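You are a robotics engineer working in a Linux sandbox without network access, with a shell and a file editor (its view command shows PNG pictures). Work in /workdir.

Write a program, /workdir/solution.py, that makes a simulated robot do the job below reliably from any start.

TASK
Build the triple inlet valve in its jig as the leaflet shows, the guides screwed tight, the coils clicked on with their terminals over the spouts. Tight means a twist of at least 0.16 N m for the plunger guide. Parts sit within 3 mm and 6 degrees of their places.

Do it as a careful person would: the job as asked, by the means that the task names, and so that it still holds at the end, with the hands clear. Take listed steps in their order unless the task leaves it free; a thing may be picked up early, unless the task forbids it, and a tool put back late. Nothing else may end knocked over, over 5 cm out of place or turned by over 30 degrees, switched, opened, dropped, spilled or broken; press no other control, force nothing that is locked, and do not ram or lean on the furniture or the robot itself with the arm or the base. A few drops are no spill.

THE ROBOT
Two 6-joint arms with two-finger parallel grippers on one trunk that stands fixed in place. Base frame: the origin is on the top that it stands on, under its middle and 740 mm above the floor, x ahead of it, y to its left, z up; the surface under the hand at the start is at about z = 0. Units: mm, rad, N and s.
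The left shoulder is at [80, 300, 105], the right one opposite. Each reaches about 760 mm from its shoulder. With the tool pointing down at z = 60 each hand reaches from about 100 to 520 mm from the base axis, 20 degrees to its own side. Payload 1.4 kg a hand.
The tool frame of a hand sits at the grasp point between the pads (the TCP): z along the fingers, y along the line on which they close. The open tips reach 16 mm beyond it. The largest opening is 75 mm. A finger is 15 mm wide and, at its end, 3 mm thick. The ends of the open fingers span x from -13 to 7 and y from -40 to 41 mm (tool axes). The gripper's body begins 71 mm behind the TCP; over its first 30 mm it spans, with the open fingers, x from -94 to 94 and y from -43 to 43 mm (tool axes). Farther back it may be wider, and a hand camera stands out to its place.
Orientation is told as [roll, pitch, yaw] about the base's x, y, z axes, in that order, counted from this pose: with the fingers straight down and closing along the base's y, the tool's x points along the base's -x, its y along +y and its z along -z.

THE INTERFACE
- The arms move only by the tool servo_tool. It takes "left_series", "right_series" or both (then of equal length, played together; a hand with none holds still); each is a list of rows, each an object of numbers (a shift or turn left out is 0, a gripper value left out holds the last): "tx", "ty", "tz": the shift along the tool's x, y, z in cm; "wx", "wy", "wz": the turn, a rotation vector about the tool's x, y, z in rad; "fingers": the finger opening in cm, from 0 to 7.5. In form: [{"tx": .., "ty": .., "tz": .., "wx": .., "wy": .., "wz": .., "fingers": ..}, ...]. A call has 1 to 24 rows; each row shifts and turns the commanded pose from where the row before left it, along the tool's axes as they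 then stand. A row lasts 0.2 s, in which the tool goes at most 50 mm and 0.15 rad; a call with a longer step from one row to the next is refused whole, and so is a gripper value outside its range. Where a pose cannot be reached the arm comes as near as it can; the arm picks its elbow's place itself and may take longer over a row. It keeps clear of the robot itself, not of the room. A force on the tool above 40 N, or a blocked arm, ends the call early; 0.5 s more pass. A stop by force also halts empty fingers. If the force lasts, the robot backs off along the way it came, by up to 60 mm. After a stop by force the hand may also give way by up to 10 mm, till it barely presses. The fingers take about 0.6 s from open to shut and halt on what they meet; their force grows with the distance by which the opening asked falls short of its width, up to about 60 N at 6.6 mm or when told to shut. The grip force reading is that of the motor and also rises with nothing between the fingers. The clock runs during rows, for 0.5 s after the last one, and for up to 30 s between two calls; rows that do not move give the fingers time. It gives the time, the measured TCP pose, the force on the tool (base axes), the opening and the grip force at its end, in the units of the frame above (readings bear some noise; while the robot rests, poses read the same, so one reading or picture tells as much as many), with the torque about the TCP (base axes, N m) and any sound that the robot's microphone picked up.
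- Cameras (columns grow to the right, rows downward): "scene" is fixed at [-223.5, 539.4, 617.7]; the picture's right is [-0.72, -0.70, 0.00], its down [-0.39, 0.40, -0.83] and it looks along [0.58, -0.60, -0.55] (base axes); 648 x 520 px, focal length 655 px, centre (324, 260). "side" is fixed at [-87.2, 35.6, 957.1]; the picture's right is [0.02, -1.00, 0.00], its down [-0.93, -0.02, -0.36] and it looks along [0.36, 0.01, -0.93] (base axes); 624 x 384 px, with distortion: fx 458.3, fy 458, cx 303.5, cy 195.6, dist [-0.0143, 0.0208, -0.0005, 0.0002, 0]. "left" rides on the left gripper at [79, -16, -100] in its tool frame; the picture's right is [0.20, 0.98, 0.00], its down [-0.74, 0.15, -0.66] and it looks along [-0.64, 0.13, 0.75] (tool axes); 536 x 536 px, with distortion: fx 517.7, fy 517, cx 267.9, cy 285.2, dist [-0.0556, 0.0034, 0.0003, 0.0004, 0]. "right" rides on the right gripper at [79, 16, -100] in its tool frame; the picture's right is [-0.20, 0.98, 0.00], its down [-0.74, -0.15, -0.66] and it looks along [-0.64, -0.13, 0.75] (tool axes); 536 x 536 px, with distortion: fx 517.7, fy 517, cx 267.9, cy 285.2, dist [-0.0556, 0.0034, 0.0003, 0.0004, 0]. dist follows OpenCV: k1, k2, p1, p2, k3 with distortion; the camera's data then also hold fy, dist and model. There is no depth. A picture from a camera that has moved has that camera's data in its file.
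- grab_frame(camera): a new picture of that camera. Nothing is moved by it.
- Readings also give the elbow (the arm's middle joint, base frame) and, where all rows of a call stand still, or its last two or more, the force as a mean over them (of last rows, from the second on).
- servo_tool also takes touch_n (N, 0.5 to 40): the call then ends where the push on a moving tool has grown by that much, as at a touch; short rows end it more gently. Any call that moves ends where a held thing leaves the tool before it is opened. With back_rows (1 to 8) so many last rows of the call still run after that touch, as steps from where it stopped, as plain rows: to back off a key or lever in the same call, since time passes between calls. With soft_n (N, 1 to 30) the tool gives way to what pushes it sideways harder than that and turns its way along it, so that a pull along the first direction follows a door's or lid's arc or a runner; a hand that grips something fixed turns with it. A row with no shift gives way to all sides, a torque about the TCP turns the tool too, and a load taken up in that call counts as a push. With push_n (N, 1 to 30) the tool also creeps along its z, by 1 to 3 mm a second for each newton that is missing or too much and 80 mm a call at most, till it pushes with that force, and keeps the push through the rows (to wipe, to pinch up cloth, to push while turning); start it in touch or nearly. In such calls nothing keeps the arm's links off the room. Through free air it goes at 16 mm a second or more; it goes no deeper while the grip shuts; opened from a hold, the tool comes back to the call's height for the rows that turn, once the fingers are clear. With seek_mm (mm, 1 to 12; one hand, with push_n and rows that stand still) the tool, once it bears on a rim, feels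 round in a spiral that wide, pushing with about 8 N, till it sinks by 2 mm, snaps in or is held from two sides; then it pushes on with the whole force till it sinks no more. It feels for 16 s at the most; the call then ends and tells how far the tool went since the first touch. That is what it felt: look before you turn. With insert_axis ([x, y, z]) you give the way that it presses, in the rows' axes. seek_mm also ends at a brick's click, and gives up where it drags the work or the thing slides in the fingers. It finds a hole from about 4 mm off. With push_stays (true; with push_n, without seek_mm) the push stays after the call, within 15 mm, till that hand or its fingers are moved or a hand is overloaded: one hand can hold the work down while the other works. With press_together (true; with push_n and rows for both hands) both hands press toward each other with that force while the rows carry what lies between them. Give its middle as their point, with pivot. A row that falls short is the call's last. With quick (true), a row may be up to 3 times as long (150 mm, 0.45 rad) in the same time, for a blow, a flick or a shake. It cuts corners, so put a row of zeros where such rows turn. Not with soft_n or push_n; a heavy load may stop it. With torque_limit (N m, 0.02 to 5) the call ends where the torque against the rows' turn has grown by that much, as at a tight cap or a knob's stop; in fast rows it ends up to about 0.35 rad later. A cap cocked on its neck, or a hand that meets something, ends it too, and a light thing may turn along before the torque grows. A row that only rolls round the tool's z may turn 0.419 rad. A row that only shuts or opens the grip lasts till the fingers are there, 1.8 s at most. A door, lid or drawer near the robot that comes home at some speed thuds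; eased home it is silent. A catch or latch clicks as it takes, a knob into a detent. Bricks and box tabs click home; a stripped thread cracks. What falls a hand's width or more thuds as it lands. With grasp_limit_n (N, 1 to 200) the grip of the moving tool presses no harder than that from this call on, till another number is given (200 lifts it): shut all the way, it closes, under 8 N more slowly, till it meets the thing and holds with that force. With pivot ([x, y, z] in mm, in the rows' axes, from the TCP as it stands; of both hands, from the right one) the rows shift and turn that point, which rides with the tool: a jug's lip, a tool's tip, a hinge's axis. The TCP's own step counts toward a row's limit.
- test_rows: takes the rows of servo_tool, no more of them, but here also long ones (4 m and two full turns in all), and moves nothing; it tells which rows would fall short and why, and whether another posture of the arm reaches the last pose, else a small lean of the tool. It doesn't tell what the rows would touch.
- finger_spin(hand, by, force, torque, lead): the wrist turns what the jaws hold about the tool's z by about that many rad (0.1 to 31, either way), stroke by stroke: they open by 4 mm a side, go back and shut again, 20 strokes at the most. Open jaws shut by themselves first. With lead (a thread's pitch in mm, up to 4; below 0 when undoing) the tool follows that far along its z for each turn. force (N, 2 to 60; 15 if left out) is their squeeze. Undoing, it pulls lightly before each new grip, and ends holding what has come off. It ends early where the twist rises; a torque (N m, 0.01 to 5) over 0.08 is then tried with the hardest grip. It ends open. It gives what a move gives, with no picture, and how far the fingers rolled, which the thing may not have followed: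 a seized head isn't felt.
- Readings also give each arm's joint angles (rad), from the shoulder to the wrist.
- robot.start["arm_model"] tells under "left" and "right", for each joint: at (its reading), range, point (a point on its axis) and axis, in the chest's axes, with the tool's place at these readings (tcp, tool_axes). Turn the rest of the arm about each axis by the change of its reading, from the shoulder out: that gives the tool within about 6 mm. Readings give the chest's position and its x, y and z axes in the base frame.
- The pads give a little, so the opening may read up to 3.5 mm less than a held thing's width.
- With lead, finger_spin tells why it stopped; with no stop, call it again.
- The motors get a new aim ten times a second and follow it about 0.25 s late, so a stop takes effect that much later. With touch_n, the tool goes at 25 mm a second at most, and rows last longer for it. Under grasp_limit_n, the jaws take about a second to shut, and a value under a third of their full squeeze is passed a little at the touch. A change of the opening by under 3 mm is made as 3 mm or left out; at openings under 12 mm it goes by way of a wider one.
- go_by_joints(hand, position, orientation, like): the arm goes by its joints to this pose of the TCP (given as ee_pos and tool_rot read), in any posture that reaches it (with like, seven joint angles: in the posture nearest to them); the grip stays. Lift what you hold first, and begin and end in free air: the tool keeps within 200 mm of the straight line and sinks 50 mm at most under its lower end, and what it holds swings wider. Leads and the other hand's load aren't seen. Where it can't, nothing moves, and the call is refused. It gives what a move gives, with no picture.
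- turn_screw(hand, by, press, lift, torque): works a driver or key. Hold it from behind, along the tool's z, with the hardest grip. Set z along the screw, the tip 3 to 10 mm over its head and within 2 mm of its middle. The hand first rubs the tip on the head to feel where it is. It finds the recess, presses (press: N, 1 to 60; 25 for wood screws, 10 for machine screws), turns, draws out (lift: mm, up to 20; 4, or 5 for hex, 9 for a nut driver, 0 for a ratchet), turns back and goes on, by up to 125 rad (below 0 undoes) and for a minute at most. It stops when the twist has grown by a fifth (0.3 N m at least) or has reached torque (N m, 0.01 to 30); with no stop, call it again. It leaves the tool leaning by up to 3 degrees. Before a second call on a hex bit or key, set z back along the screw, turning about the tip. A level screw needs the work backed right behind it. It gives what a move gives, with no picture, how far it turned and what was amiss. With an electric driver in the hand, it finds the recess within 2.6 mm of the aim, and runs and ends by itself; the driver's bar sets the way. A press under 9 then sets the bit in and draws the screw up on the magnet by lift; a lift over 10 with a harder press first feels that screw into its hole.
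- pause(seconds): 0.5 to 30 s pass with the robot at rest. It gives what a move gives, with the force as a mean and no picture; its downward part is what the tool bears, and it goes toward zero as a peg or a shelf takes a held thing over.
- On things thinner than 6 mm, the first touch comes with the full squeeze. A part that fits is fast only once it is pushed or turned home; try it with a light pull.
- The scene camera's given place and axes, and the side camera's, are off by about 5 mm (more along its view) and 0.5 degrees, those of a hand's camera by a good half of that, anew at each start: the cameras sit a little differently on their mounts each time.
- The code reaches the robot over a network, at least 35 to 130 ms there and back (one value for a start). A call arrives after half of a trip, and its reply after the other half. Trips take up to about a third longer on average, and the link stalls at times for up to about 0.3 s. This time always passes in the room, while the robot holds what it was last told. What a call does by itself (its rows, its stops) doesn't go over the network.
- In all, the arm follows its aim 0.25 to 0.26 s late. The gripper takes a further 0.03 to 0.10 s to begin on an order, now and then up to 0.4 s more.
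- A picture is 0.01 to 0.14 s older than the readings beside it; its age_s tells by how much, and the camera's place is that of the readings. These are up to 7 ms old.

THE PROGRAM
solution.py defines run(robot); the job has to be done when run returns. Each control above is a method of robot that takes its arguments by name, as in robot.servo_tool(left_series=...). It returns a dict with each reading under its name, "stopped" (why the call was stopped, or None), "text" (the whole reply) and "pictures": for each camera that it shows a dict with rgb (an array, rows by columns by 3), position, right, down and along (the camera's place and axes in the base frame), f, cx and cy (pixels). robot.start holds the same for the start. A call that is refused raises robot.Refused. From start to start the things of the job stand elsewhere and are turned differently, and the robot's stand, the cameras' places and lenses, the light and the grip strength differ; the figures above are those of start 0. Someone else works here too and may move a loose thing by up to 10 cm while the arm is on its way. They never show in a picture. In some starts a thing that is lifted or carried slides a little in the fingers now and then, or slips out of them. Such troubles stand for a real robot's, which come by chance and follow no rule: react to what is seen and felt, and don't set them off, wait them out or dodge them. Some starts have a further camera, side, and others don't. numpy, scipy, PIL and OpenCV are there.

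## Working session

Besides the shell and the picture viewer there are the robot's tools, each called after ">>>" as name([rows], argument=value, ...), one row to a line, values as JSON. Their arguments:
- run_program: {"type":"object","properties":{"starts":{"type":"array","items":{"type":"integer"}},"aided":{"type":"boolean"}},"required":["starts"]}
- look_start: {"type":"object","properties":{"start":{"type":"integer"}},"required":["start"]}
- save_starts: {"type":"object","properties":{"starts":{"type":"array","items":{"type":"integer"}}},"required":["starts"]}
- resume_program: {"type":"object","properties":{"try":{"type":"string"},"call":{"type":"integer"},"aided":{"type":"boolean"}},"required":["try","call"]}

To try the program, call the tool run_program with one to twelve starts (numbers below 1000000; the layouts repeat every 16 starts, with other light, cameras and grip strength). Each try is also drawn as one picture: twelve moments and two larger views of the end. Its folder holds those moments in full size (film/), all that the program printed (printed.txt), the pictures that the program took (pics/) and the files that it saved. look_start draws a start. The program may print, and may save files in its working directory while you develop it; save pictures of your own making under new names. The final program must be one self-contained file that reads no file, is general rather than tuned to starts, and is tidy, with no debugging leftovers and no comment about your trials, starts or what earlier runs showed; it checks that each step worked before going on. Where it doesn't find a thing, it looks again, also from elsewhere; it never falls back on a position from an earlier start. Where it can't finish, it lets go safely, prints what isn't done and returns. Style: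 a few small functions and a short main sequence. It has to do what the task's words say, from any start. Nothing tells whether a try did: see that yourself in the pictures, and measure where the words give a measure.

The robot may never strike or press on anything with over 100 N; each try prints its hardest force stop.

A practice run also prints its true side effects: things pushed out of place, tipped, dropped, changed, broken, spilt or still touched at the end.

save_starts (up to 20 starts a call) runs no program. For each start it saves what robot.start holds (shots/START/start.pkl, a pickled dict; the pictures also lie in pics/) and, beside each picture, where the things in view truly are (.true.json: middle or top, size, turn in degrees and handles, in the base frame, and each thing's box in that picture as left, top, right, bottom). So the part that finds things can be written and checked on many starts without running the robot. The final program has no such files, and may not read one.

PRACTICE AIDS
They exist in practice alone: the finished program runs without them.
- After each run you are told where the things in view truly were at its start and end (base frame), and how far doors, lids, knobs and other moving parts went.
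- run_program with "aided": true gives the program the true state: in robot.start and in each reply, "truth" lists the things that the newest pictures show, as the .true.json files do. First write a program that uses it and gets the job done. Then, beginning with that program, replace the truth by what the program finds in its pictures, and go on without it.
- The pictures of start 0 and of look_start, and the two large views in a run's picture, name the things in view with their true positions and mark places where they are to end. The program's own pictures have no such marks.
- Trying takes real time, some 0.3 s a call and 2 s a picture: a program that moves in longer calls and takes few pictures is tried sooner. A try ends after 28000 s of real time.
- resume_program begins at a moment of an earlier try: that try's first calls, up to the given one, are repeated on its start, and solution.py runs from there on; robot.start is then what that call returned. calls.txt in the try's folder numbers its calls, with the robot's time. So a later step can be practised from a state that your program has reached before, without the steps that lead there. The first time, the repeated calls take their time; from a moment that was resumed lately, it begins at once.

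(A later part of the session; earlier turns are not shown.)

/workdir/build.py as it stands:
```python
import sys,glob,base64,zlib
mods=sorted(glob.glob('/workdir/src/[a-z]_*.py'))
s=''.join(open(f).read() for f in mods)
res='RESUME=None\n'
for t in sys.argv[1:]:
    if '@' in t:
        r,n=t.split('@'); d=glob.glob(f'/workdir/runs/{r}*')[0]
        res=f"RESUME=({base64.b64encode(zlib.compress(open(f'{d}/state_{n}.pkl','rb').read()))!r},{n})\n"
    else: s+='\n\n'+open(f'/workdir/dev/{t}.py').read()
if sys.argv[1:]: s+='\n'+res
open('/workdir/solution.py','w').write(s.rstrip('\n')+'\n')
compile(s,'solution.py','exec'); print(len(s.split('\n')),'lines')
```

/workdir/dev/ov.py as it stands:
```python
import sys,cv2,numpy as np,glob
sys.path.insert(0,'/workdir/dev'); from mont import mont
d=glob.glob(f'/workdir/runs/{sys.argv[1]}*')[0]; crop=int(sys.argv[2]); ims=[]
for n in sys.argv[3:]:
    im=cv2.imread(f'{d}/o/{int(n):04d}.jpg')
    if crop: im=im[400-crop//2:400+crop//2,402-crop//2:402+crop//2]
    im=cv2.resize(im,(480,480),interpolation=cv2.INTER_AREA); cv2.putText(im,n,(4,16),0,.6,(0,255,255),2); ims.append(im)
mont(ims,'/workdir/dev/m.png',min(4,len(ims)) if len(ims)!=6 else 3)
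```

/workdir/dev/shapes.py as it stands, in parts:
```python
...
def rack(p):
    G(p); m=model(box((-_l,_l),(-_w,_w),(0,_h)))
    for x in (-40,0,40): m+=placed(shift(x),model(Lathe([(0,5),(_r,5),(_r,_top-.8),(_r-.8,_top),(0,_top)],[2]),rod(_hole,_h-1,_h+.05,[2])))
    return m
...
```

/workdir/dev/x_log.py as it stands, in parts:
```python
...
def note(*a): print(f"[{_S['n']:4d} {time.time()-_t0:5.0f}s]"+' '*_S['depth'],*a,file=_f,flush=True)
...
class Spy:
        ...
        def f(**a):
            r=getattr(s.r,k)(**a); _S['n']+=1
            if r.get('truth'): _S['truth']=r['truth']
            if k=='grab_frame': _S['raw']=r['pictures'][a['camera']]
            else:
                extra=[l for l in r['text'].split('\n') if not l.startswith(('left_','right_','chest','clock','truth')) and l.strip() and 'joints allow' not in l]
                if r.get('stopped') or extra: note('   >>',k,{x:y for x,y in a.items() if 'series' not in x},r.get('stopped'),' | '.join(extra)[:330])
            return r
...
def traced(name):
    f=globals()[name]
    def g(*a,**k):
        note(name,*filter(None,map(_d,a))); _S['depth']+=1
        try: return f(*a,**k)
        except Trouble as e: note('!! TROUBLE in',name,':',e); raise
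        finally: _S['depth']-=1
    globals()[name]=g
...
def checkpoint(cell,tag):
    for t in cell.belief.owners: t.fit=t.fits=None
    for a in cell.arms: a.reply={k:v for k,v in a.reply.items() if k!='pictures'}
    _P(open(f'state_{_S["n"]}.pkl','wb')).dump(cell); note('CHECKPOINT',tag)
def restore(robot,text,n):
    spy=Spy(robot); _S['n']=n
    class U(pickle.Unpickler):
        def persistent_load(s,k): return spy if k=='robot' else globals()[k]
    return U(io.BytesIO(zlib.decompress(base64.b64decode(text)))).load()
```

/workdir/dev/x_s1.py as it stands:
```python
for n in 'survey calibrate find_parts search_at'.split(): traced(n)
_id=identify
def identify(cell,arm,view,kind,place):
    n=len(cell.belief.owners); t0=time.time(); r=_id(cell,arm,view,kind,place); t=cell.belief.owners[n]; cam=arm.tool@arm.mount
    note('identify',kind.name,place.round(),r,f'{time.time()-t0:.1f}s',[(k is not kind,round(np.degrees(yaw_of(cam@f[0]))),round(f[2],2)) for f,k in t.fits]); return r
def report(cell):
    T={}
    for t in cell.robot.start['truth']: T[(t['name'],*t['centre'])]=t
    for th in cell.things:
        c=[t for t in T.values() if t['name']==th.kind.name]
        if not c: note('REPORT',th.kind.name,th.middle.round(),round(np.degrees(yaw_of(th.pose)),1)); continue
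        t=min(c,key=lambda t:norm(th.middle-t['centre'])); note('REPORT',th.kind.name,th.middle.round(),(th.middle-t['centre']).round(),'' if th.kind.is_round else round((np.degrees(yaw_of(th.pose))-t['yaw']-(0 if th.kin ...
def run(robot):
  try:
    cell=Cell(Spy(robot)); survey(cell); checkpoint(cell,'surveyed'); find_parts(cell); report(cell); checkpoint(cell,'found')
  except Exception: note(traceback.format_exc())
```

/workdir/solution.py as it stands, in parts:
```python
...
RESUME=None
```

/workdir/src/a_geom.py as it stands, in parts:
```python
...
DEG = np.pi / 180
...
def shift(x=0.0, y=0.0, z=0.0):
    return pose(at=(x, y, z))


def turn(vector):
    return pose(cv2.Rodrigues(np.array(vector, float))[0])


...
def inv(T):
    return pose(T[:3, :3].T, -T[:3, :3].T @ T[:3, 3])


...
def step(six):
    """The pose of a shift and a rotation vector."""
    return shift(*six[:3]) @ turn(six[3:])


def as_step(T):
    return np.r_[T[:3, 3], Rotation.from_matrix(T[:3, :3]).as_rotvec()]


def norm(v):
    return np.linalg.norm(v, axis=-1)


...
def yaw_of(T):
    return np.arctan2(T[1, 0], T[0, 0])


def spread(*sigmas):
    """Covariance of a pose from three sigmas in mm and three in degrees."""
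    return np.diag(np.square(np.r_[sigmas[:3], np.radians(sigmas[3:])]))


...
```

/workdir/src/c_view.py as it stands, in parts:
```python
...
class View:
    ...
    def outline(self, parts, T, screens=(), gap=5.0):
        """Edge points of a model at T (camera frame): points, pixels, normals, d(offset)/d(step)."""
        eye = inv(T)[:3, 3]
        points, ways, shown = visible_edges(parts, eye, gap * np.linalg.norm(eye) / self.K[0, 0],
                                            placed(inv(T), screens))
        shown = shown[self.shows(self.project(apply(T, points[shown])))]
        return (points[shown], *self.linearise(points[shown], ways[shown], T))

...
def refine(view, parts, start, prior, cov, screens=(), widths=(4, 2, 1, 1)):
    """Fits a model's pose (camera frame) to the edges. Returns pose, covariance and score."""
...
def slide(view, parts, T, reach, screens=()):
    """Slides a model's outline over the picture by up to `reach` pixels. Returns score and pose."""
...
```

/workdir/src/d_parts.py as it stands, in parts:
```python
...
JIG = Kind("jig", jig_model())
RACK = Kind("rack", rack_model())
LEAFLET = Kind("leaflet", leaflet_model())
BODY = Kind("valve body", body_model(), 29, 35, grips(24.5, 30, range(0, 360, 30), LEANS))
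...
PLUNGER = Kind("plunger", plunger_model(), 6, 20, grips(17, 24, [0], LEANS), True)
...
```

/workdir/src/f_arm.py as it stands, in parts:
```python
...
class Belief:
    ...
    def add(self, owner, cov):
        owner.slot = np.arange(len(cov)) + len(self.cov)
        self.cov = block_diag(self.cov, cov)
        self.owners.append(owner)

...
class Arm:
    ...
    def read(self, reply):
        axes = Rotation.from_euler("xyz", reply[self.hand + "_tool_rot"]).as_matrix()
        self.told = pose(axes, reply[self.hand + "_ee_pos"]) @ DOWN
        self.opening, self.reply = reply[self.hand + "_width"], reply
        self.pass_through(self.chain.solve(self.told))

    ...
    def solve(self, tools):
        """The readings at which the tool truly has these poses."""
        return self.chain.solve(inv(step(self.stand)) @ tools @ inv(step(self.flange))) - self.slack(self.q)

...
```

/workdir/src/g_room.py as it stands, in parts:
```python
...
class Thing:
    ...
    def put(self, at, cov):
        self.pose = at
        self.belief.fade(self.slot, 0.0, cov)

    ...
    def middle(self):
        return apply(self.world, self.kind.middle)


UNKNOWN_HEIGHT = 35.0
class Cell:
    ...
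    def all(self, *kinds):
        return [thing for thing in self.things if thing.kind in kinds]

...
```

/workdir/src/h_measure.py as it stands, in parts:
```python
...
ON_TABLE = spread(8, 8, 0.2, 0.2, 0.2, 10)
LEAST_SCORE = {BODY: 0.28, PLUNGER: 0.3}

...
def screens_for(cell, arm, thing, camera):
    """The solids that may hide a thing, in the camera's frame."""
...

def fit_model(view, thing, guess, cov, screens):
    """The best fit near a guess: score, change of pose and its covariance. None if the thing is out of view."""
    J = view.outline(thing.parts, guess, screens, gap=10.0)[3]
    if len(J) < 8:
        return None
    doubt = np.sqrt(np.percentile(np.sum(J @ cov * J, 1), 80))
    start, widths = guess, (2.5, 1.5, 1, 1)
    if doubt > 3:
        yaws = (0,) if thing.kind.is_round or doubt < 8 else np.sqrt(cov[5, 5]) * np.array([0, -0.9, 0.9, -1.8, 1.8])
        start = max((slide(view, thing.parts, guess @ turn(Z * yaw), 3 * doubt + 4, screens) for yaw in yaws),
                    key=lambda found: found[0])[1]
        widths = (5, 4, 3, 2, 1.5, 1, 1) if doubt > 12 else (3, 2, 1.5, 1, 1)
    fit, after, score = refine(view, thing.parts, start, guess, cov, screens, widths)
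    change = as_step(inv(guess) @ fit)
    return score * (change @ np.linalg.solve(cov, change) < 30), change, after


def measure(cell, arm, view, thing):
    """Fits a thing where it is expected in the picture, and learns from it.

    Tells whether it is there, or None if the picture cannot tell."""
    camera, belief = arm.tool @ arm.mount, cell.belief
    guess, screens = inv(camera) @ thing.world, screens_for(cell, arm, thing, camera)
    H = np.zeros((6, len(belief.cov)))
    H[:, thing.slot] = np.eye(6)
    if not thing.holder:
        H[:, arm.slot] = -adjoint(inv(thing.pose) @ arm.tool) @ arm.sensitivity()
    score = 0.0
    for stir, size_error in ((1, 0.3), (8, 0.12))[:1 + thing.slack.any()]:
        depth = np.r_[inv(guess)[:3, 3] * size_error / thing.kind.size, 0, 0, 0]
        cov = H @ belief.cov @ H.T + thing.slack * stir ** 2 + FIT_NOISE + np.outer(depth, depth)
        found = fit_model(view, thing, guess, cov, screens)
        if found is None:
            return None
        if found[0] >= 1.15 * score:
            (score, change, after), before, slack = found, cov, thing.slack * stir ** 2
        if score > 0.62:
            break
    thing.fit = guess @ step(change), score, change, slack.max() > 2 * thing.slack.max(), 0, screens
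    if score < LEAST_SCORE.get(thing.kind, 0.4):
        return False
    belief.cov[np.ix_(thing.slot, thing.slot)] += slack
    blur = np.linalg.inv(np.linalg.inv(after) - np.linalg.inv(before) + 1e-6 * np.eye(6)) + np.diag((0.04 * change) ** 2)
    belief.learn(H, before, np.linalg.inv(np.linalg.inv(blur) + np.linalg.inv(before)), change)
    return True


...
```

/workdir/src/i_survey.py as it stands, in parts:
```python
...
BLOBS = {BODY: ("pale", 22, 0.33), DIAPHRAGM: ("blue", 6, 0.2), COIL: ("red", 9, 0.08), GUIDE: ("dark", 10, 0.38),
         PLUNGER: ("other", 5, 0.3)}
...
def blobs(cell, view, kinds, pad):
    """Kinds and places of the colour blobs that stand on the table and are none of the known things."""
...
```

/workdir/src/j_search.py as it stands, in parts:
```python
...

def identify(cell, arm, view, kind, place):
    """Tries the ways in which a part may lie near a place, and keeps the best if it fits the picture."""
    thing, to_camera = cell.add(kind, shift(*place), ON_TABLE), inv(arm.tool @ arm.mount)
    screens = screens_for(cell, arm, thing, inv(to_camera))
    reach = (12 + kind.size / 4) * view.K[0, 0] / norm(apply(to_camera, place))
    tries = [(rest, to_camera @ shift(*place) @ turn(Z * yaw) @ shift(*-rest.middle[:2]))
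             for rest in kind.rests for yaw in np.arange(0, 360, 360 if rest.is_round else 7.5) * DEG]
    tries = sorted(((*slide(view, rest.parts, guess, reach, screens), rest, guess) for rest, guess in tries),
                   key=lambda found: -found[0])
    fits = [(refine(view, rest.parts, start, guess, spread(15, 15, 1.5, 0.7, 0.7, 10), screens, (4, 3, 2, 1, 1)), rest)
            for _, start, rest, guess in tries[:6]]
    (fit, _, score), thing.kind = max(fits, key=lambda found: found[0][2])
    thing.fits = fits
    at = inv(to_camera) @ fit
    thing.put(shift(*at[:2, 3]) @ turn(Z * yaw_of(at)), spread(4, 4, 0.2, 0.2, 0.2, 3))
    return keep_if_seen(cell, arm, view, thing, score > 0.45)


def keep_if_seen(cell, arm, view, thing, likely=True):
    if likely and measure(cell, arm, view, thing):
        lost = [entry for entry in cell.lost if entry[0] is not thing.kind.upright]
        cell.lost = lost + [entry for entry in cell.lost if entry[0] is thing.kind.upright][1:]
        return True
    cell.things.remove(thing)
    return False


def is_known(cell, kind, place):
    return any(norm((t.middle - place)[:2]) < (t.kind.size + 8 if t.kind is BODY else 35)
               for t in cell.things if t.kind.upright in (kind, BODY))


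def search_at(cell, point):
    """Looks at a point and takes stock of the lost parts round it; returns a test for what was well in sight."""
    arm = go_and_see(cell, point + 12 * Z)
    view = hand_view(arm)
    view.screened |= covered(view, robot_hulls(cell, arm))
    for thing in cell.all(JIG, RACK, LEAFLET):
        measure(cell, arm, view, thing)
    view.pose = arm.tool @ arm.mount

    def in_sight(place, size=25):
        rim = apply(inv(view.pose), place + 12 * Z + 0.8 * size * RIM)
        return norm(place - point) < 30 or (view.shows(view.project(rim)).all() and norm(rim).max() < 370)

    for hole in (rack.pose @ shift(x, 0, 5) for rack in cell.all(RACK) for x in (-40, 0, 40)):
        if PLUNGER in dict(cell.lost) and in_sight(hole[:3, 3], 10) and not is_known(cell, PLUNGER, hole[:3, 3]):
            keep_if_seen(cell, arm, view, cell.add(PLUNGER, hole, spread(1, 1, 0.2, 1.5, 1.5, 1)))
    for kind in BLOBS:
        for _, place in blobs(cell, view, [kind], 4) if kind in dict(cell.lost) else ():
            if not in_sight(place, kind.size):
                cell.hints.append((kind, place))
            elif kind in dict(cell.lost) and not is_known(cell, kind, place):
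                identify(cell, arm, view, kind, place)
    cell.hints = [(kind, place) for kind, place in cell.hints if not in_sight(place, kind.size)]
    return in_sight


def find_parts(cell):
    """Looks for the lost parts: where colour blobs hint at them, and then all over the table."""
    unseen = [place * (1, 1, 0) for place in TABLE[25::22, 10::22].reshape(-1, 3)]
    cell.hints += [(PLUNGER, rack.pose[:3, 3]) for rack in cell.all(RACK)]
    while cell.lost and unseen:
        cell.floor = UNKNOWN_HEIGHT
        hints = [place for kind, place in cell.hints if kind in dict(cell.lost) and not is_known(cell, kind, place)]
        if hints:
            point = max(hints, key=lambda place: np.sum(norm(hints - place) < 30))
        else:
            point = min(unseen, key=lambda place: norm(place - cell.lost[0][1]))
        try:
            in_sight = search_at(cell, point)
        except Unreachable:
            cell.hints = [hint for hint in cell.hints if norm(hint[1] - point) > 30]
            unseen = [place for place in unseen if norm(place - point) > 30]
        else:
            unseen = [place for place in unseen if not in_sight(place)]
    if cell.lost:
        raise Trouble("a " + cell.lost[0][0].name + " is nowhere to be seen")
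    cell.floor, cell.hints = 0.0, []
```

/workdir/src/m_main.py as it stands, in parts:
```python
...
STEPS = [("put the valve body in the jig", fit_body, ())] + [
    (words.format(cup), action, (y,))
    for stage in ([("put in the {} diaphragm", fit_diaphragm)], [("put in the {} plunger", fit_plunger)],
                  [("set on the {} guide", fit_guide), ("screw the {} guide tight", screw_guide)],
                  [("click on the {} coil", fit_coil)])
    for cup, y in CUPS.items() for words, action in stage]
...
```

```bash
cd /workdir && grep -E "search_at|identify|REPORT|TROUBLE|Error|calibrate|CHECK" runs/021_start0/log.txt | cut -c1-210; for s in 3 6 8 10 12; do echo == $s; grep -E "TROUBLE|Error|CHECK" runs/021_start$s/log.txt | cut -c1-200; grep -c search_at runs/021_start$s/log.txt; done; head -50 runs/021_start10/log.txt | cut -c1-150
```

```text
[  18    19s]  calibrate left jig@[256. -52.  10.]
[  32    40s]  calibrate right jig@[257. -51.  10.]
[  45    60s] CHECKPOINT surveyed
[  45    60s]  search_at
[  47    63s]   identify coil [ 102. -126.    0.] True 0.7s [(False, -54, np.float64(0.68)), (False, -54, np.float64(0.68)), (False, -54, np.float64(0.68)), (False, -54, np.float64(0.68)), (False, -135, np.floa
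[  47    64s]   identify plunger guide [153. -54.   0.] True 0.3s [(True, -95, np.float64(0.58)), (True, -95, np.float64(0.58)), (True, -95, np.float64(0.58)), (True, -95, np.float64(0.58)), (True, 145, np.floa
[  47    64s]  search_at
[  50    69s]   identify diaphragm [306. 261.   0.] True 0.2s [(False, 0, np.float64(0.78))]
[  50    69s]   identify diaphragm [342. 315.   0.] True 0.0s [(False, 0, np.float64(0.71))]
[  50    69s]  search_at
[  52    72s]   identify plunger guide [333.  27.   0.] True 0.3s [(True, -44, np.float64(0.63)), (True, -44, np.float64(0.63)), (True, -44, np.float64(0.63)), (True, -44, np.float64(0.63)), (False, 0, np.float
[  52    72s]   identify plunger [411. 102.   0.] False 0.0s [(False, 0, np.float64(0.31))]
[  52    72s]  search_at
[  56    78s]   identify coil [ 255. -324.    0.] True 0.5s [(False, -126, np.float64(0.77)), (False, -126, np.float64(0.77)), (False, 54, np.float64(0.62)), (False, -126, np.float64(0.77)), (False, -126, np.fl
[  56    78s]  search_at
[  60    84s]   identify valve body [405. 126.   0.] True 0.8s [(False, 178, np.float64(0.7)), (False, 178, np.float64(0.7)), (False, -2, np.float64(0.44)), (False, -2, np.float64(0.44)), (False, 178, np.float6
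[  60    85s]  search_at
[  66    93s]   identify plunger guide [ -15. -114.    0.] True 0.3s [(True, 14, np.float64(0.71)), (True, 14, np.float64(0.71)), (True, 14, np.float64(0.71)), (True, 14, np.float64(0.71)), (True, 29, np.float6
[  66    94s]  search_at
[  69    98s]   identify coil [ 384. -294.    0.] True 0.4s [(False, 179, np.float64(0.77)), (False, 179, np.float64(0.77)), (False, 179, np.float64(0.77)), (False, -92, np.float64(0.35)), (False, -102, np.floa
[  69    98s]  search_at
[  71   100s]   identify diaphragm [ 90. -33.   0.] True 0.2s [(False, 0, np.float64(0.7))]
[  71   100s]  search_at
[  73   102s]  search_at
[  75   105s]  search_at
[  77   107s]  search_at
[  79   110s] REPORT jig [255. -50.  10.] -0.2
[  79   110s] REPORT rack [ 264. -216.    8.] -0.4
[  79   110s] REPORT leaflet [603. -80. 132.] [ 2. -1. -1.] 0
[  79   110s] REPORT coil [ 104. -134.   12.] [-1. -0. -0.] -1
[  79   110s] REPORT plunger guide [148. -70.  20.] [-0.  2.  6.] 0
[  79   110s] REPORT diaphragm [307. 261.  10.] [1. 0. 0.] 
[  79   110s] REPORT diaphragm [342. 315.  10.] [ 1. -1.  0.] 
[  79   110s] REPORT plunger guide [341.  17.  20.] [-2.  1.  6.] -1
[  79   110s] REPORT coil [ 251. -328.   12.] [-2.  0. -0.] 0
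[  79   110s] REPORT valve body [412. 147.  17.] [ 1. -1. -0.] 0
[  79   110s] REPORT plunger guide [  -0. -111.   20.] [-2.  0.  6.] 0
[  79   110s] REPORT plunger [ 264. -216.   20.] [-1. -1. -0.] 
[  79   110s] REPORT plunger [ 304. -216.   20.] [-1. -1. -0.] 
[  79   110s] REPORT coil [ 374. -295.   12.] [-1. -1. -0.] 0
[  79   110s] REPORT diaphragm [ 86. -32.  10.] [1. 0. 0.] 
[  79   110s] REPORT plunger [ 224. -215.   20.] [-1. -0. -0.] 
[  79   110s] CHECKPOINT found
== 3
[  48    63s] CHECKPOINT surveyed
[  78   104s] CHECKPOINT found
13
== 6
[  47    65s] CHECKPOINT surveyed
[ 121   163s] CHECKPOINT found
29
== 8
[  49    64s] CHECKPOINT surveyed
[  95   131s] CHECKPOINT found
15
== 10
[  46    55s]   !! TROUBLE in calibrate : the jig is not seen by the left hand
[  46    55s]  !! TROUBLE in survey : the jig is not seen by the left hand
0
== 12
[  46    57s] CHECKPOINT surveyed
[  68    91s] CHECKPOINT found
9
[   0     0s] survey
[   3     2s]    fingers 75 -> 75.0 0.0 crept [ 0.  0. -0.]
[   5     4s]    fingers 75 -> 75.0 0.1 crept [ 0.  0. -0.]
[  18    18s]  calibrate left jig@[ 312. -108.   10.]
[  21    22s]     see jig ok s=0.45  (-8.1 4.1 1.4 6.1 -1.6 0.1)
[  21    22s]     see rack NO s=0.30  (-18.7 28.8 0.5 0.1 0.1 3.2)
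[  24    27s]     see jig NO s=0.00  (-10.5 -0.5 -11.1 -5.4 4.2 0.0)
[  24    27s]     see rack ok s=0.62  (0.5 -11.9 3.4 -1.1 -0.1 1.4)
[  27    31s]     see jig NO s=0.00  (-3.7 -1.7 4.3 -5.6 1.2 -1.0)
[  27    31s]     see rack out of view
[  31    36s]     see jig ok s=0.40  (-5.0 -5.3 0.8 -1.6 2.1 -1.5)
[  31    37s]     see rack ok s=0.55  (0.7 -10.8 0.4 -0.1 -0.0 1.9)
[  33    39s]     see jig NO s=0.00  (2.6 -3.7 2.2 -1.3 0.2 -1.2)
[  33    39s]     see rack ok s=0.59  (-6.9 -1.0 8.4 -1.3 0.6 -1.3)
[  36    43s]     see jig NO s=0.00  (-6.4 -9.1 -3.6 -3.5 0.0 0.4)
[  36    43s]     see rack out of view
[  38    45s]     see jig NO s=0.00  (-2.9 1.3 -4.5 -1.4 0.5 1.0)
[  38    45s]     see rack ok s=0.52  (0.3 -1.5 3.3 -0.6 -0.1 0.1)
[  41    48s]     see jig NO s=0.00  (-2.3 5.8 -4.0 -2.0 0.0 1.2)
[  41    48s]     see rack NO s=0.40  (2.7 2.7 -0.6 0.2 0.0 0.5)
[  44    52s]     see jig NO s=0.00  (-3.6 2.1 -2.5 -0.3 -0.2 0.7)
[  44    52s]     see rack ok s=0.87  (0.4 -4.2 5.9 -0.8 -0.1 0.4)
[  46    55s]     see jig NO s=0.00  (-7.4 7.3 -0.5 -1.5 -0.2 -0.4)
[  46    55s]     see rack out of view
[  46    55s]   !! TROUBLE in calibrate : the jig is not seen by the left hand
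[  46    55s]  !! TROUBLE in survey : the jig is not seen by the left hand
[  46    55s] Traceback (most recent call last):
  File "solution.py", line 1698, in run
    cell=Cell(Spy(robot)); survey(cell); checkpoint(cell,'surveyed'); find_parts(cell); report(cell); checkpoint(cell,'found')
                           ~~~~~~^^^^^^
  File "solution.py", line 1648, in g
    try: return f(*a,**k)
                ~^^^^^^^^
  File "solution.py", line 1124, in survey
    calibrate(cell, arm, jig)
    ~~~~~~~~~^^^^^^^^^^^^^^^^
  File "solution.py", line 1648, in g
    try: return f(*a,**k)
                ~^^^^^^^^
  File "solution.py", line 989, in calibrate
    raise Trouble("the jig is not seen by the " + arm.hand + " hand")
<run_path>.Trouble: the jig is not seen by the left hand
```

```bash
cd /workdir && for s in 0 3 6 8 12; do grep -E "see (jig|rack)" runs/021_start$s/log.txt | head -22 | awk '{printf "%s%s%s ", substr($5,1,1), ($6=="ok"?"+":"-"), substr($7,3)} END {print ""}'; grep -E "see leaflet" runs/021_start$s/log.txt | grep -v "out of" | cut -c18- | tr '\n' ';' | cut -c1-400; echo; done; python3 dev/ov.py 021_start10 0 21 24 31 44
```

```text
j+0.85 r+0.83 j+0.90 r- j+0.79 r- j+0.80 r+0.84 j+0.74 r+0.84 j+0.76 r- j+0.89 r- j+0.86 r+0.95 j+0.76 r+0.87 j+0.77 r- j+0.54 r- 
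 see leaflet ok s=0.95  (-4.8 -4.6 -0.0 0.0 -0.0 0.2);

j+0.83 r- j+0.91 r+0.91 j+0.79 r- j+0.84 r+0.84 j+0.74 r- j+0.78 r- j+0.91 r- j+0.78 r+0.92 j+0.90 r- j+0.91 r+0.84 j+0.86 r- 
 see leaflet ok s=0.97  (-6.1 -6.5 -0.1 0.0 0.0 -0.9); see leaflet ok s=0.99  (0.0 0.2 -0.1 -0.0 0.0 0.1); see leaflet ok s=0.67  (0.3 0.3 0.2 0.0 -0.0 -0.0); see leaflet ok s=0.96  (0.3 0.1 0.5 0.0 -0.0 -0.0);

j+0.88 r- j+0.87 r+0.89 j+0.83 r- j+0.87 r+0.86 j+0.68 r+0.89 j+0.87 r+0.91 j+0.89 r- j+0.77 r- j+0.86 r- j+0.71 r- j+0.68 r+0.86 
 see leaflet ok s=0.99  (-3.2 0.0 -0.1 -0.0 -0.0 1.6); see leaflet ok s=0.89  (-0.0 -10.8 -0.2 -0.0 -0.0 0.0); see leaflet ok s=0.94  (-0.1 2.2 0.7 0.1 -0.0 0.2); see leaflet ok s=0.83  (-0.2 -0.1 -0.3 0.0 0.0 0.0); see leaflet ok s=0.95  (0.4 -0.8 0.6 -0.0 -0.0 -0.0); see leaflet ok s=0.69  (-0.2 -0.4 -0.2 0.0 0.0 -0.1); see leaflet ok s=0.92  (0.4 -0.3 0.5 0.0 -0.0 -0.1);

j+0.69 r+0.82 j+0.77 r+0.79 j+0.80 r- j+0.80 r+0.78 j+0.66 r- j+0.75 r- j+0.81 r+0.93 j+0.79 r- j+0.88 r+0.93 j+0.72 r- j- r- 
 see leaflet ok s=0.98  (-4.1 0.0 -0.0 -0.0 0.0 4.0); see leaflet ok s=0.96  (0.7 -0.2 1.0 -0.0 -0.1 0.0); see leaflet ok s=0.62  (0.1 1.3 0.3 -0.0 -0.0 0.1); see leaflet ok s=0.87  (0.3 0.3 0.2 0.0 -0.0 0.0); see leaflet ok s=0.75  (0.3 -0.3 0.2 0.0 -0.0 -0.1);

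j+0.80 r-0.32 j+0.90 r+0.88 j+0.77 r- j+0.86 r+0.84 j+0.81 r+0.85 j+0.78 r- j+0.91 r- j+0.80 r+0.92 j+0.90 r- j+0.92 r+0.86 j+0.67 r- 
 see leaflet ok s=0.74  (-1.6 -15.9 -0.0 0.0 0.0 -1.8);
```

View /workdir/dev/m.png

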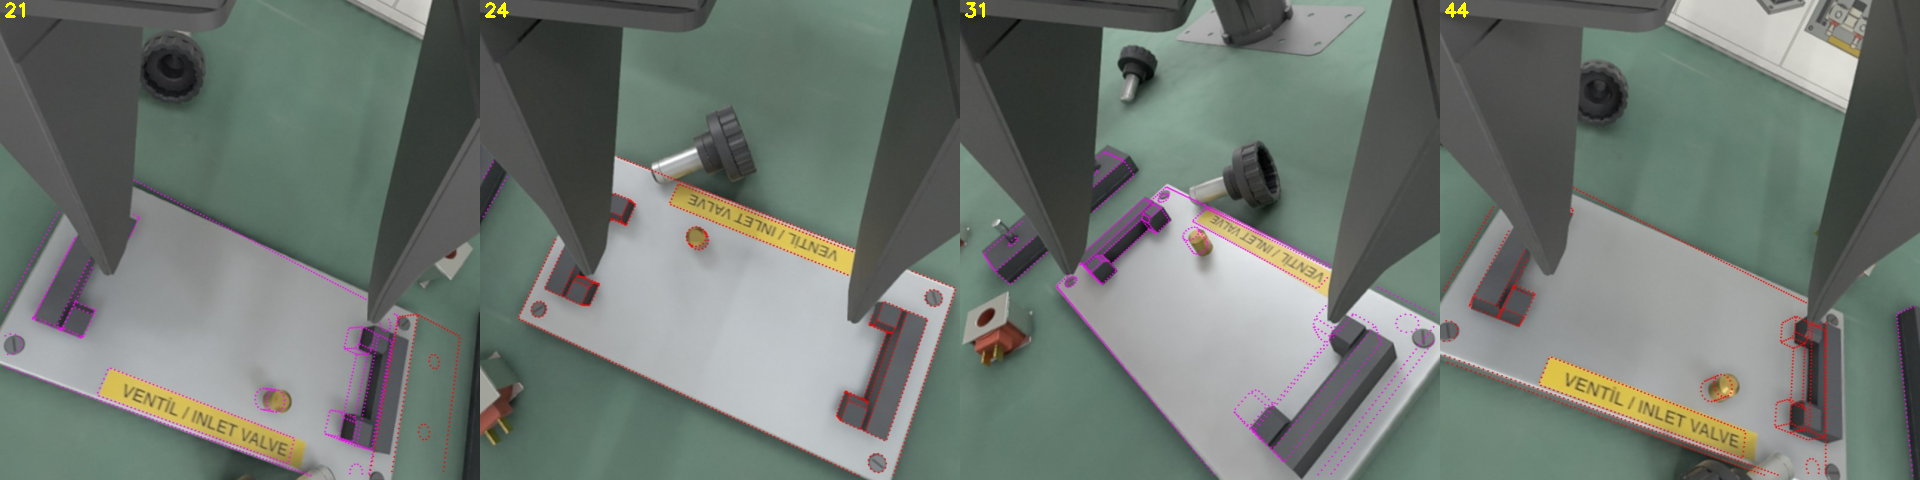

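```bash
cd /workdir && cat runs/01[1-8]*/log.txt | grep -E "see " | grep -v "out of" | sed 's/.*see //' | awk '{n=$1; i=2; while($i!="ok" && $i!="NO"){n=n" "$i;i++}; print n"|"substr($(i+1),3)}' | python3 -c "
import sys,collections,numpy as np
D=collections.defaultdict(list)
for l in sys.stdin: n,s=l.split('|'); D[n].append(float(s))
for n,v in D.items(): print(n,len(v),np.percentile(v,[0,5,25,50,75]).round(2))"
for s in 6 8; do grep -E "search_at|identify|REPORT" runs/021_start$s/log.txt | sed 's/np.float64//g' | cut -c1-170 | grep -v REPORT | uniq -f3 | head -42; done
```

```text
diaphragm 33 [0.21 0.27 0.63 0.68 0.74]
diaphragm* 15 [0.6  0.61 0.62 0.66 0.72]
jig 108 [0.33 0.62 0.7  0.74 0.81]
valve bod 67 [0.08 0.34 0.45 0.54 0.62]
plunger 15 [0.29 0.31 0.44 0.52 0.61]
plunger* 14 [0.54 0.55 0.62 0.67 0.71]
rack 4 [0.57 0.58 0.61 0.63 0.65]
plunger g 47 [0.49 0.5  0.55 0.58 0.6 ]
plunger g* 23 [0.1  0.11 0.52 0.59 0.64]
coil 6 [0.55 0.56 0.6  0.65 0.68]
coil* 8 [0.58 0.59 0.62 0.64 0.64]
[  47    65s]  search_at
[  49    69s]   identify valve body [192. -60.   0.] True 1.1s [(False, -101, (0.63)), (False, -101, (0.63)), (False, 79, (0.4)), (False, 79, (0.4)), (False, -97, (0.28))
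[  49    69s]  search_at
[  51    73s]   identify plunger guide [432. -15.   0.] True 0.3s [(True, -64, (0.51)), (True, -64, (0.51)), (False, 0, (0.31)), (True, -64, (0.51)), (True, -64, (0.52)),
[  51    73s]  search_at
[  53    75s]   identify plunger guide [ 450. -186.    0.] True 0.3s [(True, -44, (0.54)), (True, -44, (0.54)), (True, -44, (0.54)), (True, -41, (0.53)), (False, 0, (0.23
[  53    75s]  search_at
[  57    80s]   identify diaphragm [402. 261.   0.] True 0.1s [(False, 0, (0.73))]
[  57    81s]  search_at
[  59    83s]   identify diaphragm [351. 165.   0.] True 0.0s [(False, 0, (0.75))]
[  59    83s]  search_at
[  61    85s]   identify diaphragm [363. 384.   0.] True 0.1s [(False, 0, (0.73))]
[  61    85s]  search_at
[  64    89s]   identify coil [ 324. -234.    0.] True 0.4s [(False, -112, (0.78)), (False, -112, (0.78)), (False, -112, (0.78)), (False, 157, (0.36)), (False, -113, (0.7
[  64    90s]   identify coil [ 333. -297.    0.] True 0.4s [(False, -172, (0.78)), (False, 9, (0.61)), (False, -172, (0.78)), (False, 8, (0.61)), (False, 9, (0.61)), (Fa
[  64    90s]  search_at
[  66    93s]   identify plunger guide [ 354. -411.    0.] True 0.3s [(True, 150, (0.53)), (True, 150, (0.53)), (True, 150, (0.53)), (True, 55, (0.22)), (True, 157, (0.31
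[  66    93s]  search_at
[ 121   163s]   identify coil [ 135. -369.    0.] True 0.5s [(False, 4, (0.79)), (False, 4, (0.79)), (False, -176, (0.61)), (False, -176, (0.61)), (False, 93, (0.43)), (F
[  49    64s]  search_at
[  52    67s]   identify plunger guide [ 354. -186.    0.] True 0.4s [(True, -50, (0.62)), (True, -50, (0.61)), (True, -50, (0.61)), (True, -50, (0.62)), (True, -45, (0.4
[  52    67s]   identify plunger [ 444. -150.    0.] False 0.0s [(False, 0, (0.38))]
[  52    67s]  search_at
[  54    71s]   identify coil [108.   3.   0.] True 0.4s [(False, -52, (0.78)), (False, -52, (0.78)), (False, 128, (0.6)), (False, -52, (0.78)), (False, 128, (0.6)), (Fal
[  54    71s]  search_at
[  59    79s]   identify diaphragm [318. 237.   0.] True 0.0s [(False, 0, (0.65))]
[  59    79s]   identify coil [309. 165.   0.] True 0.5s [(False, 113, (0.65)), (False, -67, (0.5)), (False, 113, (0.65)), (False, 113, (0.65)), (False, 113, (0.65)), (Fa
[  59    79s]  search_at
[  64    87s]   identify diaphragm [  3. 225.   0.] True 0.2s [(False, 0, (0.72))]
[  64    88s]  search_at
[  67    92s]   identify coil [315. -36.   0.] True 0.4s [(False, 51, (0.65)), (False, 51, (0.65)), (False, 52, (0.65)), (False, 51, (0.65)), (False, 30, (0.36)), (False,
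[  67    92s]   identify plunger guide [ 147. -102.    0.] True 0.2s [(True, -142, (0.58)), (True, -142, (0.58)), (True, -129, (0.24)), (True, -142, (0.58)), (True, 40, (
[  67    92s]  search_at
[  69    95s]   identify plunger guide [ 447. -150.    0.] True 0.4s [(True, -47, (0.55)), (True, -47, (0.55)), (True, -47, (0.55)), (True, -47, (0.55)), (True, -16, (0.3
[  69    95s]  search_at
[  73   100s]   identify valve body [ 54. 459.   0.] True 0.7s [(False, -119, (0.66)), (False, 62, (0.45)), (False, -119, (0.66)), (False, -121, (0.3)), (False, 64, (0.25
[  73   101s]  search_at
[  75   104s]   identify diaphragm [300. 300.   0.] True 0.0s [(False, 0, (0.64))]
[  75   104s]  search_at
[  86   118s]   identify plunger [306. -45.   0.] False 0.1s [(False, 0, (0.37))]
[  86   118s]  search_at
```

```bash
cd /workdir && sed -n '/\[  71/,/REPORT/p' runs/021_start0/log.txt | cut -c1-110 | grep -v "out of view"; sed -n '/\[  75/,/REPORT/p' runs/021_start8/log.txt | cut -c1-110 | grep -v "out of view"; grep "see plunger " runs/021_start0/log.txt | grep -v " g " | head
```

```text
[  71   100s]     see diaphragm ok s=0.74  (1.6 -0.7 4.1 0.0 -0.0 0.0)
[  71   100s]   identify diaphragm [ 90. -33.   0.] True 0.2s [(False, 0, np.float64(0.7))]
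[  71   100s]  search_at
[  73   102s]     see jig ok s=0.87  (-0.0 0.1 -0.2 -0.1 0.1 -0.0)
[  73   102s]  search_at
[  75   105s]     see jig ok s=0.77  (0.3 -0.1 -0.2 0.0 0.0 -0.0)
[  75   105s]  search_at
[  77   107s]     see jig ok s=0.75  (-0.8 -0.4 0.4 0.1 0.2 -0.0)
[  77   107s]     see rack ok s=0.47  (-0.1 -0.0 0.1 0.0 0.0 -0.1)
[  77   107s]  search_at
[  79   110s]     see jig ok s=0.70  (0.1 -0.3 0.5 -0.0 0.0 -0.0)
[  79   110s]     see rack ok s=0.76  (0.8 0.3 -0.8 0.0 -0.0 0.0)
[  79   110s]     see plunger ok s=0.59  (-0.2 0.3 0.3 -0.1 -0.1 -0.0)
[  79   110s] REPORT jig [255. -50.  10.] -0.2
[  75   103s]     see jig ok s=0.75  (0.9 1.2 0.0 0.1 -0.2 0.0)
[  75   103s]     see leaflet ok s=0.96  (0.7 -0.2 1.0 -0.0 -0.1 0.0)
[  75   104s]     see diaphragm ok s=0.64  (-0.8 0.7 2.8 0.0 0.0 -0.0)
[  75   104s]   identify diaphragm [300. 300.   0.] True 0.0s [(False, 0, np.float64(0.64))]
[  75   104s]  search_at
[  77   106s]     see jig ok s=0.81  (0.1 0.4 -0.0 0.1 -0.1 -0.0)
[  77   106s]  search_at
[  81   111s]     see jig ok s=0.80  (-0.6 0.0 -0.3 0.1 0.1 -0.0)
[  81   111s]  search_at
[  83   113s]     see jig ok s=0.72  (-0.9 -1.1 -0.5 -0.2 0.1 0.1)
[  83   113s]     see rack ok s=0.80  (0.4 -0.1 -0.4 -0.0 -0.0 0.1)
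[  83   113s]     see leaflet ok s=0.62  (0.1 1.3 0.3 -0.0 -0.0 0.1)
[  83   113s]  search_at
[  86   118s]   identify plunger [306. -45.   0.] False 0.1s [(False, 0, np.float64(0.37))]
[  86   118s]  search_at
[  89   123s]     see jig ok s=0.75  (-0.1 0.7 -0.1 0.1 0.0 -0.0)
[  89   123s]     see leaflet ok s=0.87  (0.3 0.3 0.2 0.0 -0.0 0.0)
[  89   123s]  search_at
[  93   129s]     see jig ok s=0.72  (0.8 0.5 -0.7 -0.1 -0.1 -0.1)
[  93   129s]     see leaflet ok s=0.75  (0.3 -0.3 0.2 0.0 -0.0 -0.1)
[  93   129s]  search_at
[  95   131s]     see jig ok s=0.77  (0.5 -0.3 -0.3 0.0 0.1 -0.1)
[  95   131s]     see rack ok s=0.63  (0.1 0.0 -0.0 -0.0 -0.1 0.0)
[  95   131s]     see plunger ok s=0.67  (-0.0 -0.0 0.2 0.1 0.2 -0.0)
[  95   131s] REPORT jig [205. 198.  10.] -0.8
[  69    97s]     see plunger ok s=0.70  (0.1 -0.0 -0.1 0.0 0.2 0.0)
[  69    97s]     see plunger ok s=0.61  (-0.0 0.1 -0.3 -0.1 0.4 0.0)
[  79   110s]     see plunger ok s=0.59  (-0.2 0.3 0.3 -0.1 -0.1 -0.0)
```

```bash
cd /workdir && cat > dev/ed.py <<'EOF'
def sub(p,a,b,n=1):
    p='/workdir/src/'+[f for f in __import__('os').listdir('/workdir/src') if f.startswith(p)][0] if '/' not in p else p
    s=open(p).read(); assert a in s,(p,a); open(p,'w').write(s.replace(a,b,n))
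def between(p,a,b,new):
    p='/workdir/src/'+[f for f in __import__('os').listdir('/workdir/src') if f.startswith(p)][0] if '/' not in p else p
    s=open(p).read(); i=s.index(a); j=s.index(b,i) if b else len(s); open(p,'w').write(s[:i]+new+s[j:])
EOF
python3 - <<'EOF'
exec(open('/workdir/dev/ed.py').read())
between('h_','def fit_model','def measure','''def fit_model(view, thing, guess, cov, screens):
    """The best fit near a guess: score, change of pose and its covariance. None if the thing is out of view."""
    J = view.outline(thing.parts, guess, screens, gap=10.0)[3]
    if len(J) < 8:
        return None
    doubt = np.sqrt(np.percentile(np.sum(J @ cov * J, 1), 80))
    starts, widths = [guess], (2.5, 1.5, 1, 1)
    if doubt > 3:
        draws = np.random.default_rng(0).multivariate_normal(np.zeros(6), cov, 10 * (doubt > 8), check_valid="ignore")
        slid = [slide(view, thing.parts, guess @ step(draw), 3 * doubt + 4, screens) for draw in (np.zeros(6), *draws, *-draws)]
        starts = [start for _, start in sorted(slid, key=lambda found: -found[0])[:3]]
        widths = (5, 4, 3, 2, 1.5, 1, 1) if doubt > 12 else (3, 2, 1.5, 1, 1)
    fits = []
    for start in starts:
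        fit, after, score = refine(view, thing.parts, start, guess, cov, screens, widths)
        change = as_step(inv(guess) @ fit)
        fits.append((score * (change @ np.linalg.solve(cov, change) < 30), change, after))
    return max(fits, key=lambda found: found[0])


''')
sub('h_','LEAST_SCORE = {BODY: 0.28, PLUNGER: 0.3}','LEAST_SCORE = {JIG: 0.6, RACK: 0.55, LEAFLET: 0.6, BODY: 0.28, PLUNGER: 0.3}')
sub('h_','def measure(cell, arm, view, thing):','def measure(cell, arm, view, thing, least=0.0):')
sub('h_','if score < LEAST_SCORE.get(thing.kind, 0.4):','if score < max(least, LEAST_SCORE.get(thing.kind, 0.4)):')
between('j_','def identify','def is_known','''def identify(cell, arm, view, kind, place):
    """Tries the ways in which a part may lie near a place, and keeps the best if it fits the picture."""
    thing, camera = cell.add(kind, shift(*place), ON_TABLE), arm.tool @ arm.mount
    screens = screens_for(cell, arm, thing, camera)
    reach = (12 + kind.size / 4) * view.K[0, 0] / norm(place - camera[:3, 3])

    def tried(rest, at):
        guess = inv(camera) @ at
        fit, _, score = refine(view, rest.parts, slide(view, rest.parts, guess, reach, screens)[1], guess,
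                               spread(15, 15, 1.5, 0.7, 0.7, 10), screens, (4, 3, 2, 1, 1))
        return score, rest, shift(*(camera @ fit)[:2, 3]) @ turn(Z * yaw_of(camera @ fit))

    tries = [(rest, shift(*place) @ turn(Z * yaw) @ shift(*-rest.middle[:2]))
             for rest in kind.rests for yaw in np.arange(0, 360, 360 if rest.is_round else 7.5) * DEG]
    tries.sort(key=lambda one: -slide(view, one[0].parts, inv(camera) @ one[1], reach, screens)[0])
    fits = [tried(*one) for one in tries[:6]]
    _, rest, at = max(fits, key=lambda found: found[0])
    fits += [] if rest.is_round else [tried(rest, at @ turn(Z * np.pi))]
    score, thing.kind, at = max(fits, key=lambda found: found[0])
    rivals = [other for other, rest, there in fits if rest is not thing.kind
              or not rest.is_round and abs(yaw_of(inv(at) @ there)) > 0.5]
    thing.fits = fits
    thing.put(at, spread(4, 4, 0.2, 0.2, 0.2, 3))
    return keep_if_seen(cell, arm, view, thing, max(rivals, default=0) + 0.05)


def keep_if_seen(cell, arm, view, thing, least=0.0):
    """Strikes a newly added part off the list of lost ones if the picture bears it out."""
    if measure(cell, arm, view, thing, max(least, 0.5 if thing.kind.upright is PLUNGER else 0.42)):
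        del cell.lost[[kind for kind, _ in cell.lost].index(thing.kind.upright)]
        return True
    cell.things.remove(thing)
    return False


''')
between('j_','    for hole in (rack','    return in_sight','''    for hole in rack_holes(cell):
        if is_wanted(cell, PLUNGER, hole[:3, 3]) and in_sight(hole[:3, 3], PLUNGER.size):
            keep_if_seen(cell, arm, view, cell.add(PLUNGER, hole, spread(1, 1, 0.2, 1.5, 1.5, 1)))
    cell.hints = [(kind, place) for kind, place in cell.hints if not in_sight(place, kind.size)]
    for kind in BLOBS:
        for _, place in blobs(cell, view, [kind], 4) if kind in dict(cell.lost) else ():
            if is_wanted(cell, kind, place) and sum(norm(place - failed) < 25 for failed in cell.failures) < 3:
                if in_sight(place, kind.size) and not identify(cell, arm, view, kind, place):
                    cell.failures.append(place)
                cell.hints.append((kind, place))
''')
between('j_','def is_known','def search_at','''def is_wanted(cell, kind, place):
    """Whether a part of this kind is lost, and the place not that of a known one."""
    return kind in dict(cell.lost) and not any(norm((t.middle - place)[:2]) < t.kind.size + 8
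                                               for t in cell.all(BODY, *kind.rests))


def rack_holes(cell):
    return [rack.pose @ shift(x, 0, 5) for rack in cell.all(RACK) for x in (-40, 0, 40)]


''')
between('j_','    cell.hints += [(PLUNGER','        if hints:','''    cell.hints += 9 * [(PLUNGER, hole[:3, 3]) for hole in rack_holes(cell) if not cell.all(PLUNGER)]
    cell.failures = []
    while cell.lost and unseen:
        cell.floor = UNKNOWN_HEIGHT
        hints = [place for kind, place in cell.hints if is_wanted(cell, kind, place)]
''')
sub('/workdir/dev/x_s1.py',"[(k is not kind,round(np.degrees(yaw_of(cam@f[0]))),round(f[2],2)) for f,k in t.fits])","sorted({f'{s:.2f}@{kind.rests.index(k)}:{np.degrees(yaw_of(a)):.0f}' for s,k,a in t.fits})[::-1])")
s=open('/workdir/dev/x_s1.py').read()
s=s[:s.index('def run')]+'''
for n in 'reach_for grip pick let_go set_down fetch stand_up insert screw_on tighten click take confirm free_hands'.split(): traced(n)
_off=offset_from
def offset_from(thing,seat):
    r=_off(thing,seat)
    if sys._getframe(1).f_code.co_name in('insert','confirm','screw_on'): note('   offset',(thing.world-seat)[:3,3],f'yaw {np.degrees(yaw_of(inv(seat)@thing.world)):.1f}')
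    return r
import sys
_swing=swing
def swing(arm,guide,angles,*a,**k):
    r=_swing(arm,guide,angles,*a,**k); note('   swing',np.degrees(angles[[0,-1]]).round(),r,'tq',arm.reply[arm.hand+'_torque'],'F',arm.reply[arm.hand+'_force'],arm.opening); return r
_persist=persist
def persist(cell,action,arguments):
    note('STEP',action.__name__,arguments); _S['cell']=cell; checkpoint(cell,action.__name__); r=_persist(cell,action,arguments); return r
_run=run
def run(robot):
  global Cell,survey,STEPS
  try:
    if RESUME:
        cell=restore(robot,*RESUME); Cell=lambda r:cell; survey=lambda c:None; STEPS=STEPS[getattr(cell,'stepno',0):]; _run(cell.robot)
    else: _run(Spy(robot))
  except Exception: note(traceback.format_exc()); print('CRASH')
  note('END')
_p2=persist
def persist(cell,action,arguments):
    cell.stepno=getattr(cell,'stepno',0); r=_p2(cell,action,arguments); cell.stepno+=1; return r
'''
open('/workdir/dev/x_full.py','w').write(s)
EOF
python3 build.py x_log x_full
```

```text
1741 lines
```

>>> run_program(starts=[10,9], aided=true)

```text
start 10: the program ran to its end; ended at 356 s after 179 calls; force stops 0; side effects: wj diaphragm1 is still touched; picture: runs/022_start10/film.png
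truly, at the start (base frame, mm): valve body middle [175.0, 102.0, 17.0], turned -165.0 degrees; diaphragm middle [176.0, -20.0, 10.0], turned 155.0 degrees; plunger middle [275.0, -265.0, 20.0], turned -90.0 degrees; diaphragm middle [227.0, 203.0, 10.0], turned -49.0 degrees; plunger middle [315.0, -265.0, 20.0], turned -90.0 degrees; diaphragm middle [365.0, 42.0, 10.0], turned 91.0 degrees; plunger middle [355.0, -265.0, 20.0], turned -90.0 degrees; plunger guide middle [441.0, -12.0, 14.0], turned 8.0 degrees; coil middle [397.0, -195.0, 12.0], turned 155.0 degrees; plunger guide middle [242.0, -143.0, 17.0], turned -48.0 degrees; coil middle [394.0, -361.0, 12.0], turned -23.0 degrees; plunger guide middle [177.0, -356.0, 14.0], turned 25.0 degrees; coil middle [251.0, -493.0, 12.0], turned -70.0 degrees; leaflet middle [661.0, -29.0, 133.0], turned -87.0 degrees
truly, at the end (base frame, mm): valve body middle [303.0, -100.0, 25.0], turned -90.0 degrees; diaphragm middle [304.0, -155.0, 44.0], turned -180.0 degrees; plunger middle [275.0, -265.0, 20.0], turned -90.0 degrees; diaphragm middle [356.0, 19.0, 92.0], turned -170.0 degrees; plunger middle [315.0, -265.0, 20.0], turned -90.0 degrees; diaphragm middle [365.0, 42.0, 10.0], turned 91.0 degrees; plunger middle [355.0, -265.0, 20.0], turned -90.0 degrees; plunger guide middle [441.0, -12.0, 14.0], turned 8.0 degrees; coil middle [397.0, -195.0, 12.0], turned 155.0 degrees; plunger guide middle [242.0, -143.0, 17.0], turned -48.0 degrees; coil middle [394.0, -361.0, 12.0], turned -23.0 degrees; plunger guide middle [177.0, -356.0, 14.0], turned 25.0 degrees; coil middle [251.0, -493.0, 12.0], turned -70.0 degrees; leaflet middle [661.0, -29.0, 133.0], turned -87.0 degrees
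Stopped, as the hand could not go where it should. Not done: put in the middle diaphragm; put in the left diaphragm; put in the right plunger; put in the middle plunger; put in the left plunger; set on the right guide; screw the right guide tight; set on the middle guide; screw the middle guide tight; set on the left guide; screw the left guide tight; click on the right coil; click on the middle coil; click on the left coil

start 9: the program ran to its end; ended at 470 s after 293 calls; force stops 0; side effects: none; picture: runs/022_start9/film.png
truly, at the start (base frame, mm): valve body middle [456.0, 186.0, 17.0], turned -20.0 degrees; diaphragm middle [199.0, 27.0, 10.0], turned -116.0 degrees; plunger middle [275.0, -165.0, 20.0], turned -90.0 degrees; diaphragm middle [383.0, -58.0, 10.0], turned 122.0 degrees; plunger middle [315.0, -165.0, 20.0], turned -90.0 degrees; diaphragm middle [418.0, 9.0, 10.0], turned -103.0 degrees; plunger middle [355.0, -165.0, 20.0], turned -90.0 degrees; plunger guide middle [262.0, -380.0, 14.0], turned -96.0 degrees; coil middle [76.0, -64.0, 12.0], turned -6.0 degrees; plunger guide middle [439.0, -102.0, 14.0], turned -127.0 degrees; coil middle [179.0, -197.0, 12.0], turned 88.0 degrees; plunger guide middle [377.0, -281.0, 14.0], turned 129.0 degrees; coil middle [465.0, -164.0, 12.0], turned 1.0 degrees; leaflet middle [646.0, -111.0, 133.0], turned -97.0 degrees
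truly, at the end (base frame, mm): valve body middle [304.0, -1.0, 25.0], turned -90.0 degrees; diaphragm middle [305.0, -1.0, 44.0], turned -128.0 degrees; plunger middle [304.0, -55.0, 59.0], turned -105.0 degrees; diaphragm middle [306.0, 55.0, 44.0], turned -177.0 degrees; plunger middle [315.0, -165.0, 20.0], turned -90.0 degrees; diaphragm middle [304.0, -56.0, 44.0], turned -157.0 degrees; plunger middle [305.0, -1.0, 59.0], turned -45.0 degrees; plunger guide middle [262.0, -380.0, 14.0], turned -96.0 degrees; coil middle [76.0, -64.0, 12.0], turned -6.0 degrees; plunger guide middle [439.0, -102.0, 14.0], turned -127.0 degrees; coil middle [179.0, -197.0, 12.0], turned 88.0 degrees; plunger guide middle [377.0, -281.0, 14.0], turned 129.0 degrees; coil middle [465.0, -164.0, 12.0], turned 1.0 degrees; leaflet middle [646.0, -111.0, 133.0], turned -97.0 degrees
Stopped, as the plunger cannot be gripped where it is. Not done: put in the left plunger; set on the right guide; screw the right guide tight; set on the middle guide; screw the middle guide tight; set on the left guide; screw the left guide tight; click on the right coil; click on the middle coil; click on the left coil
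```

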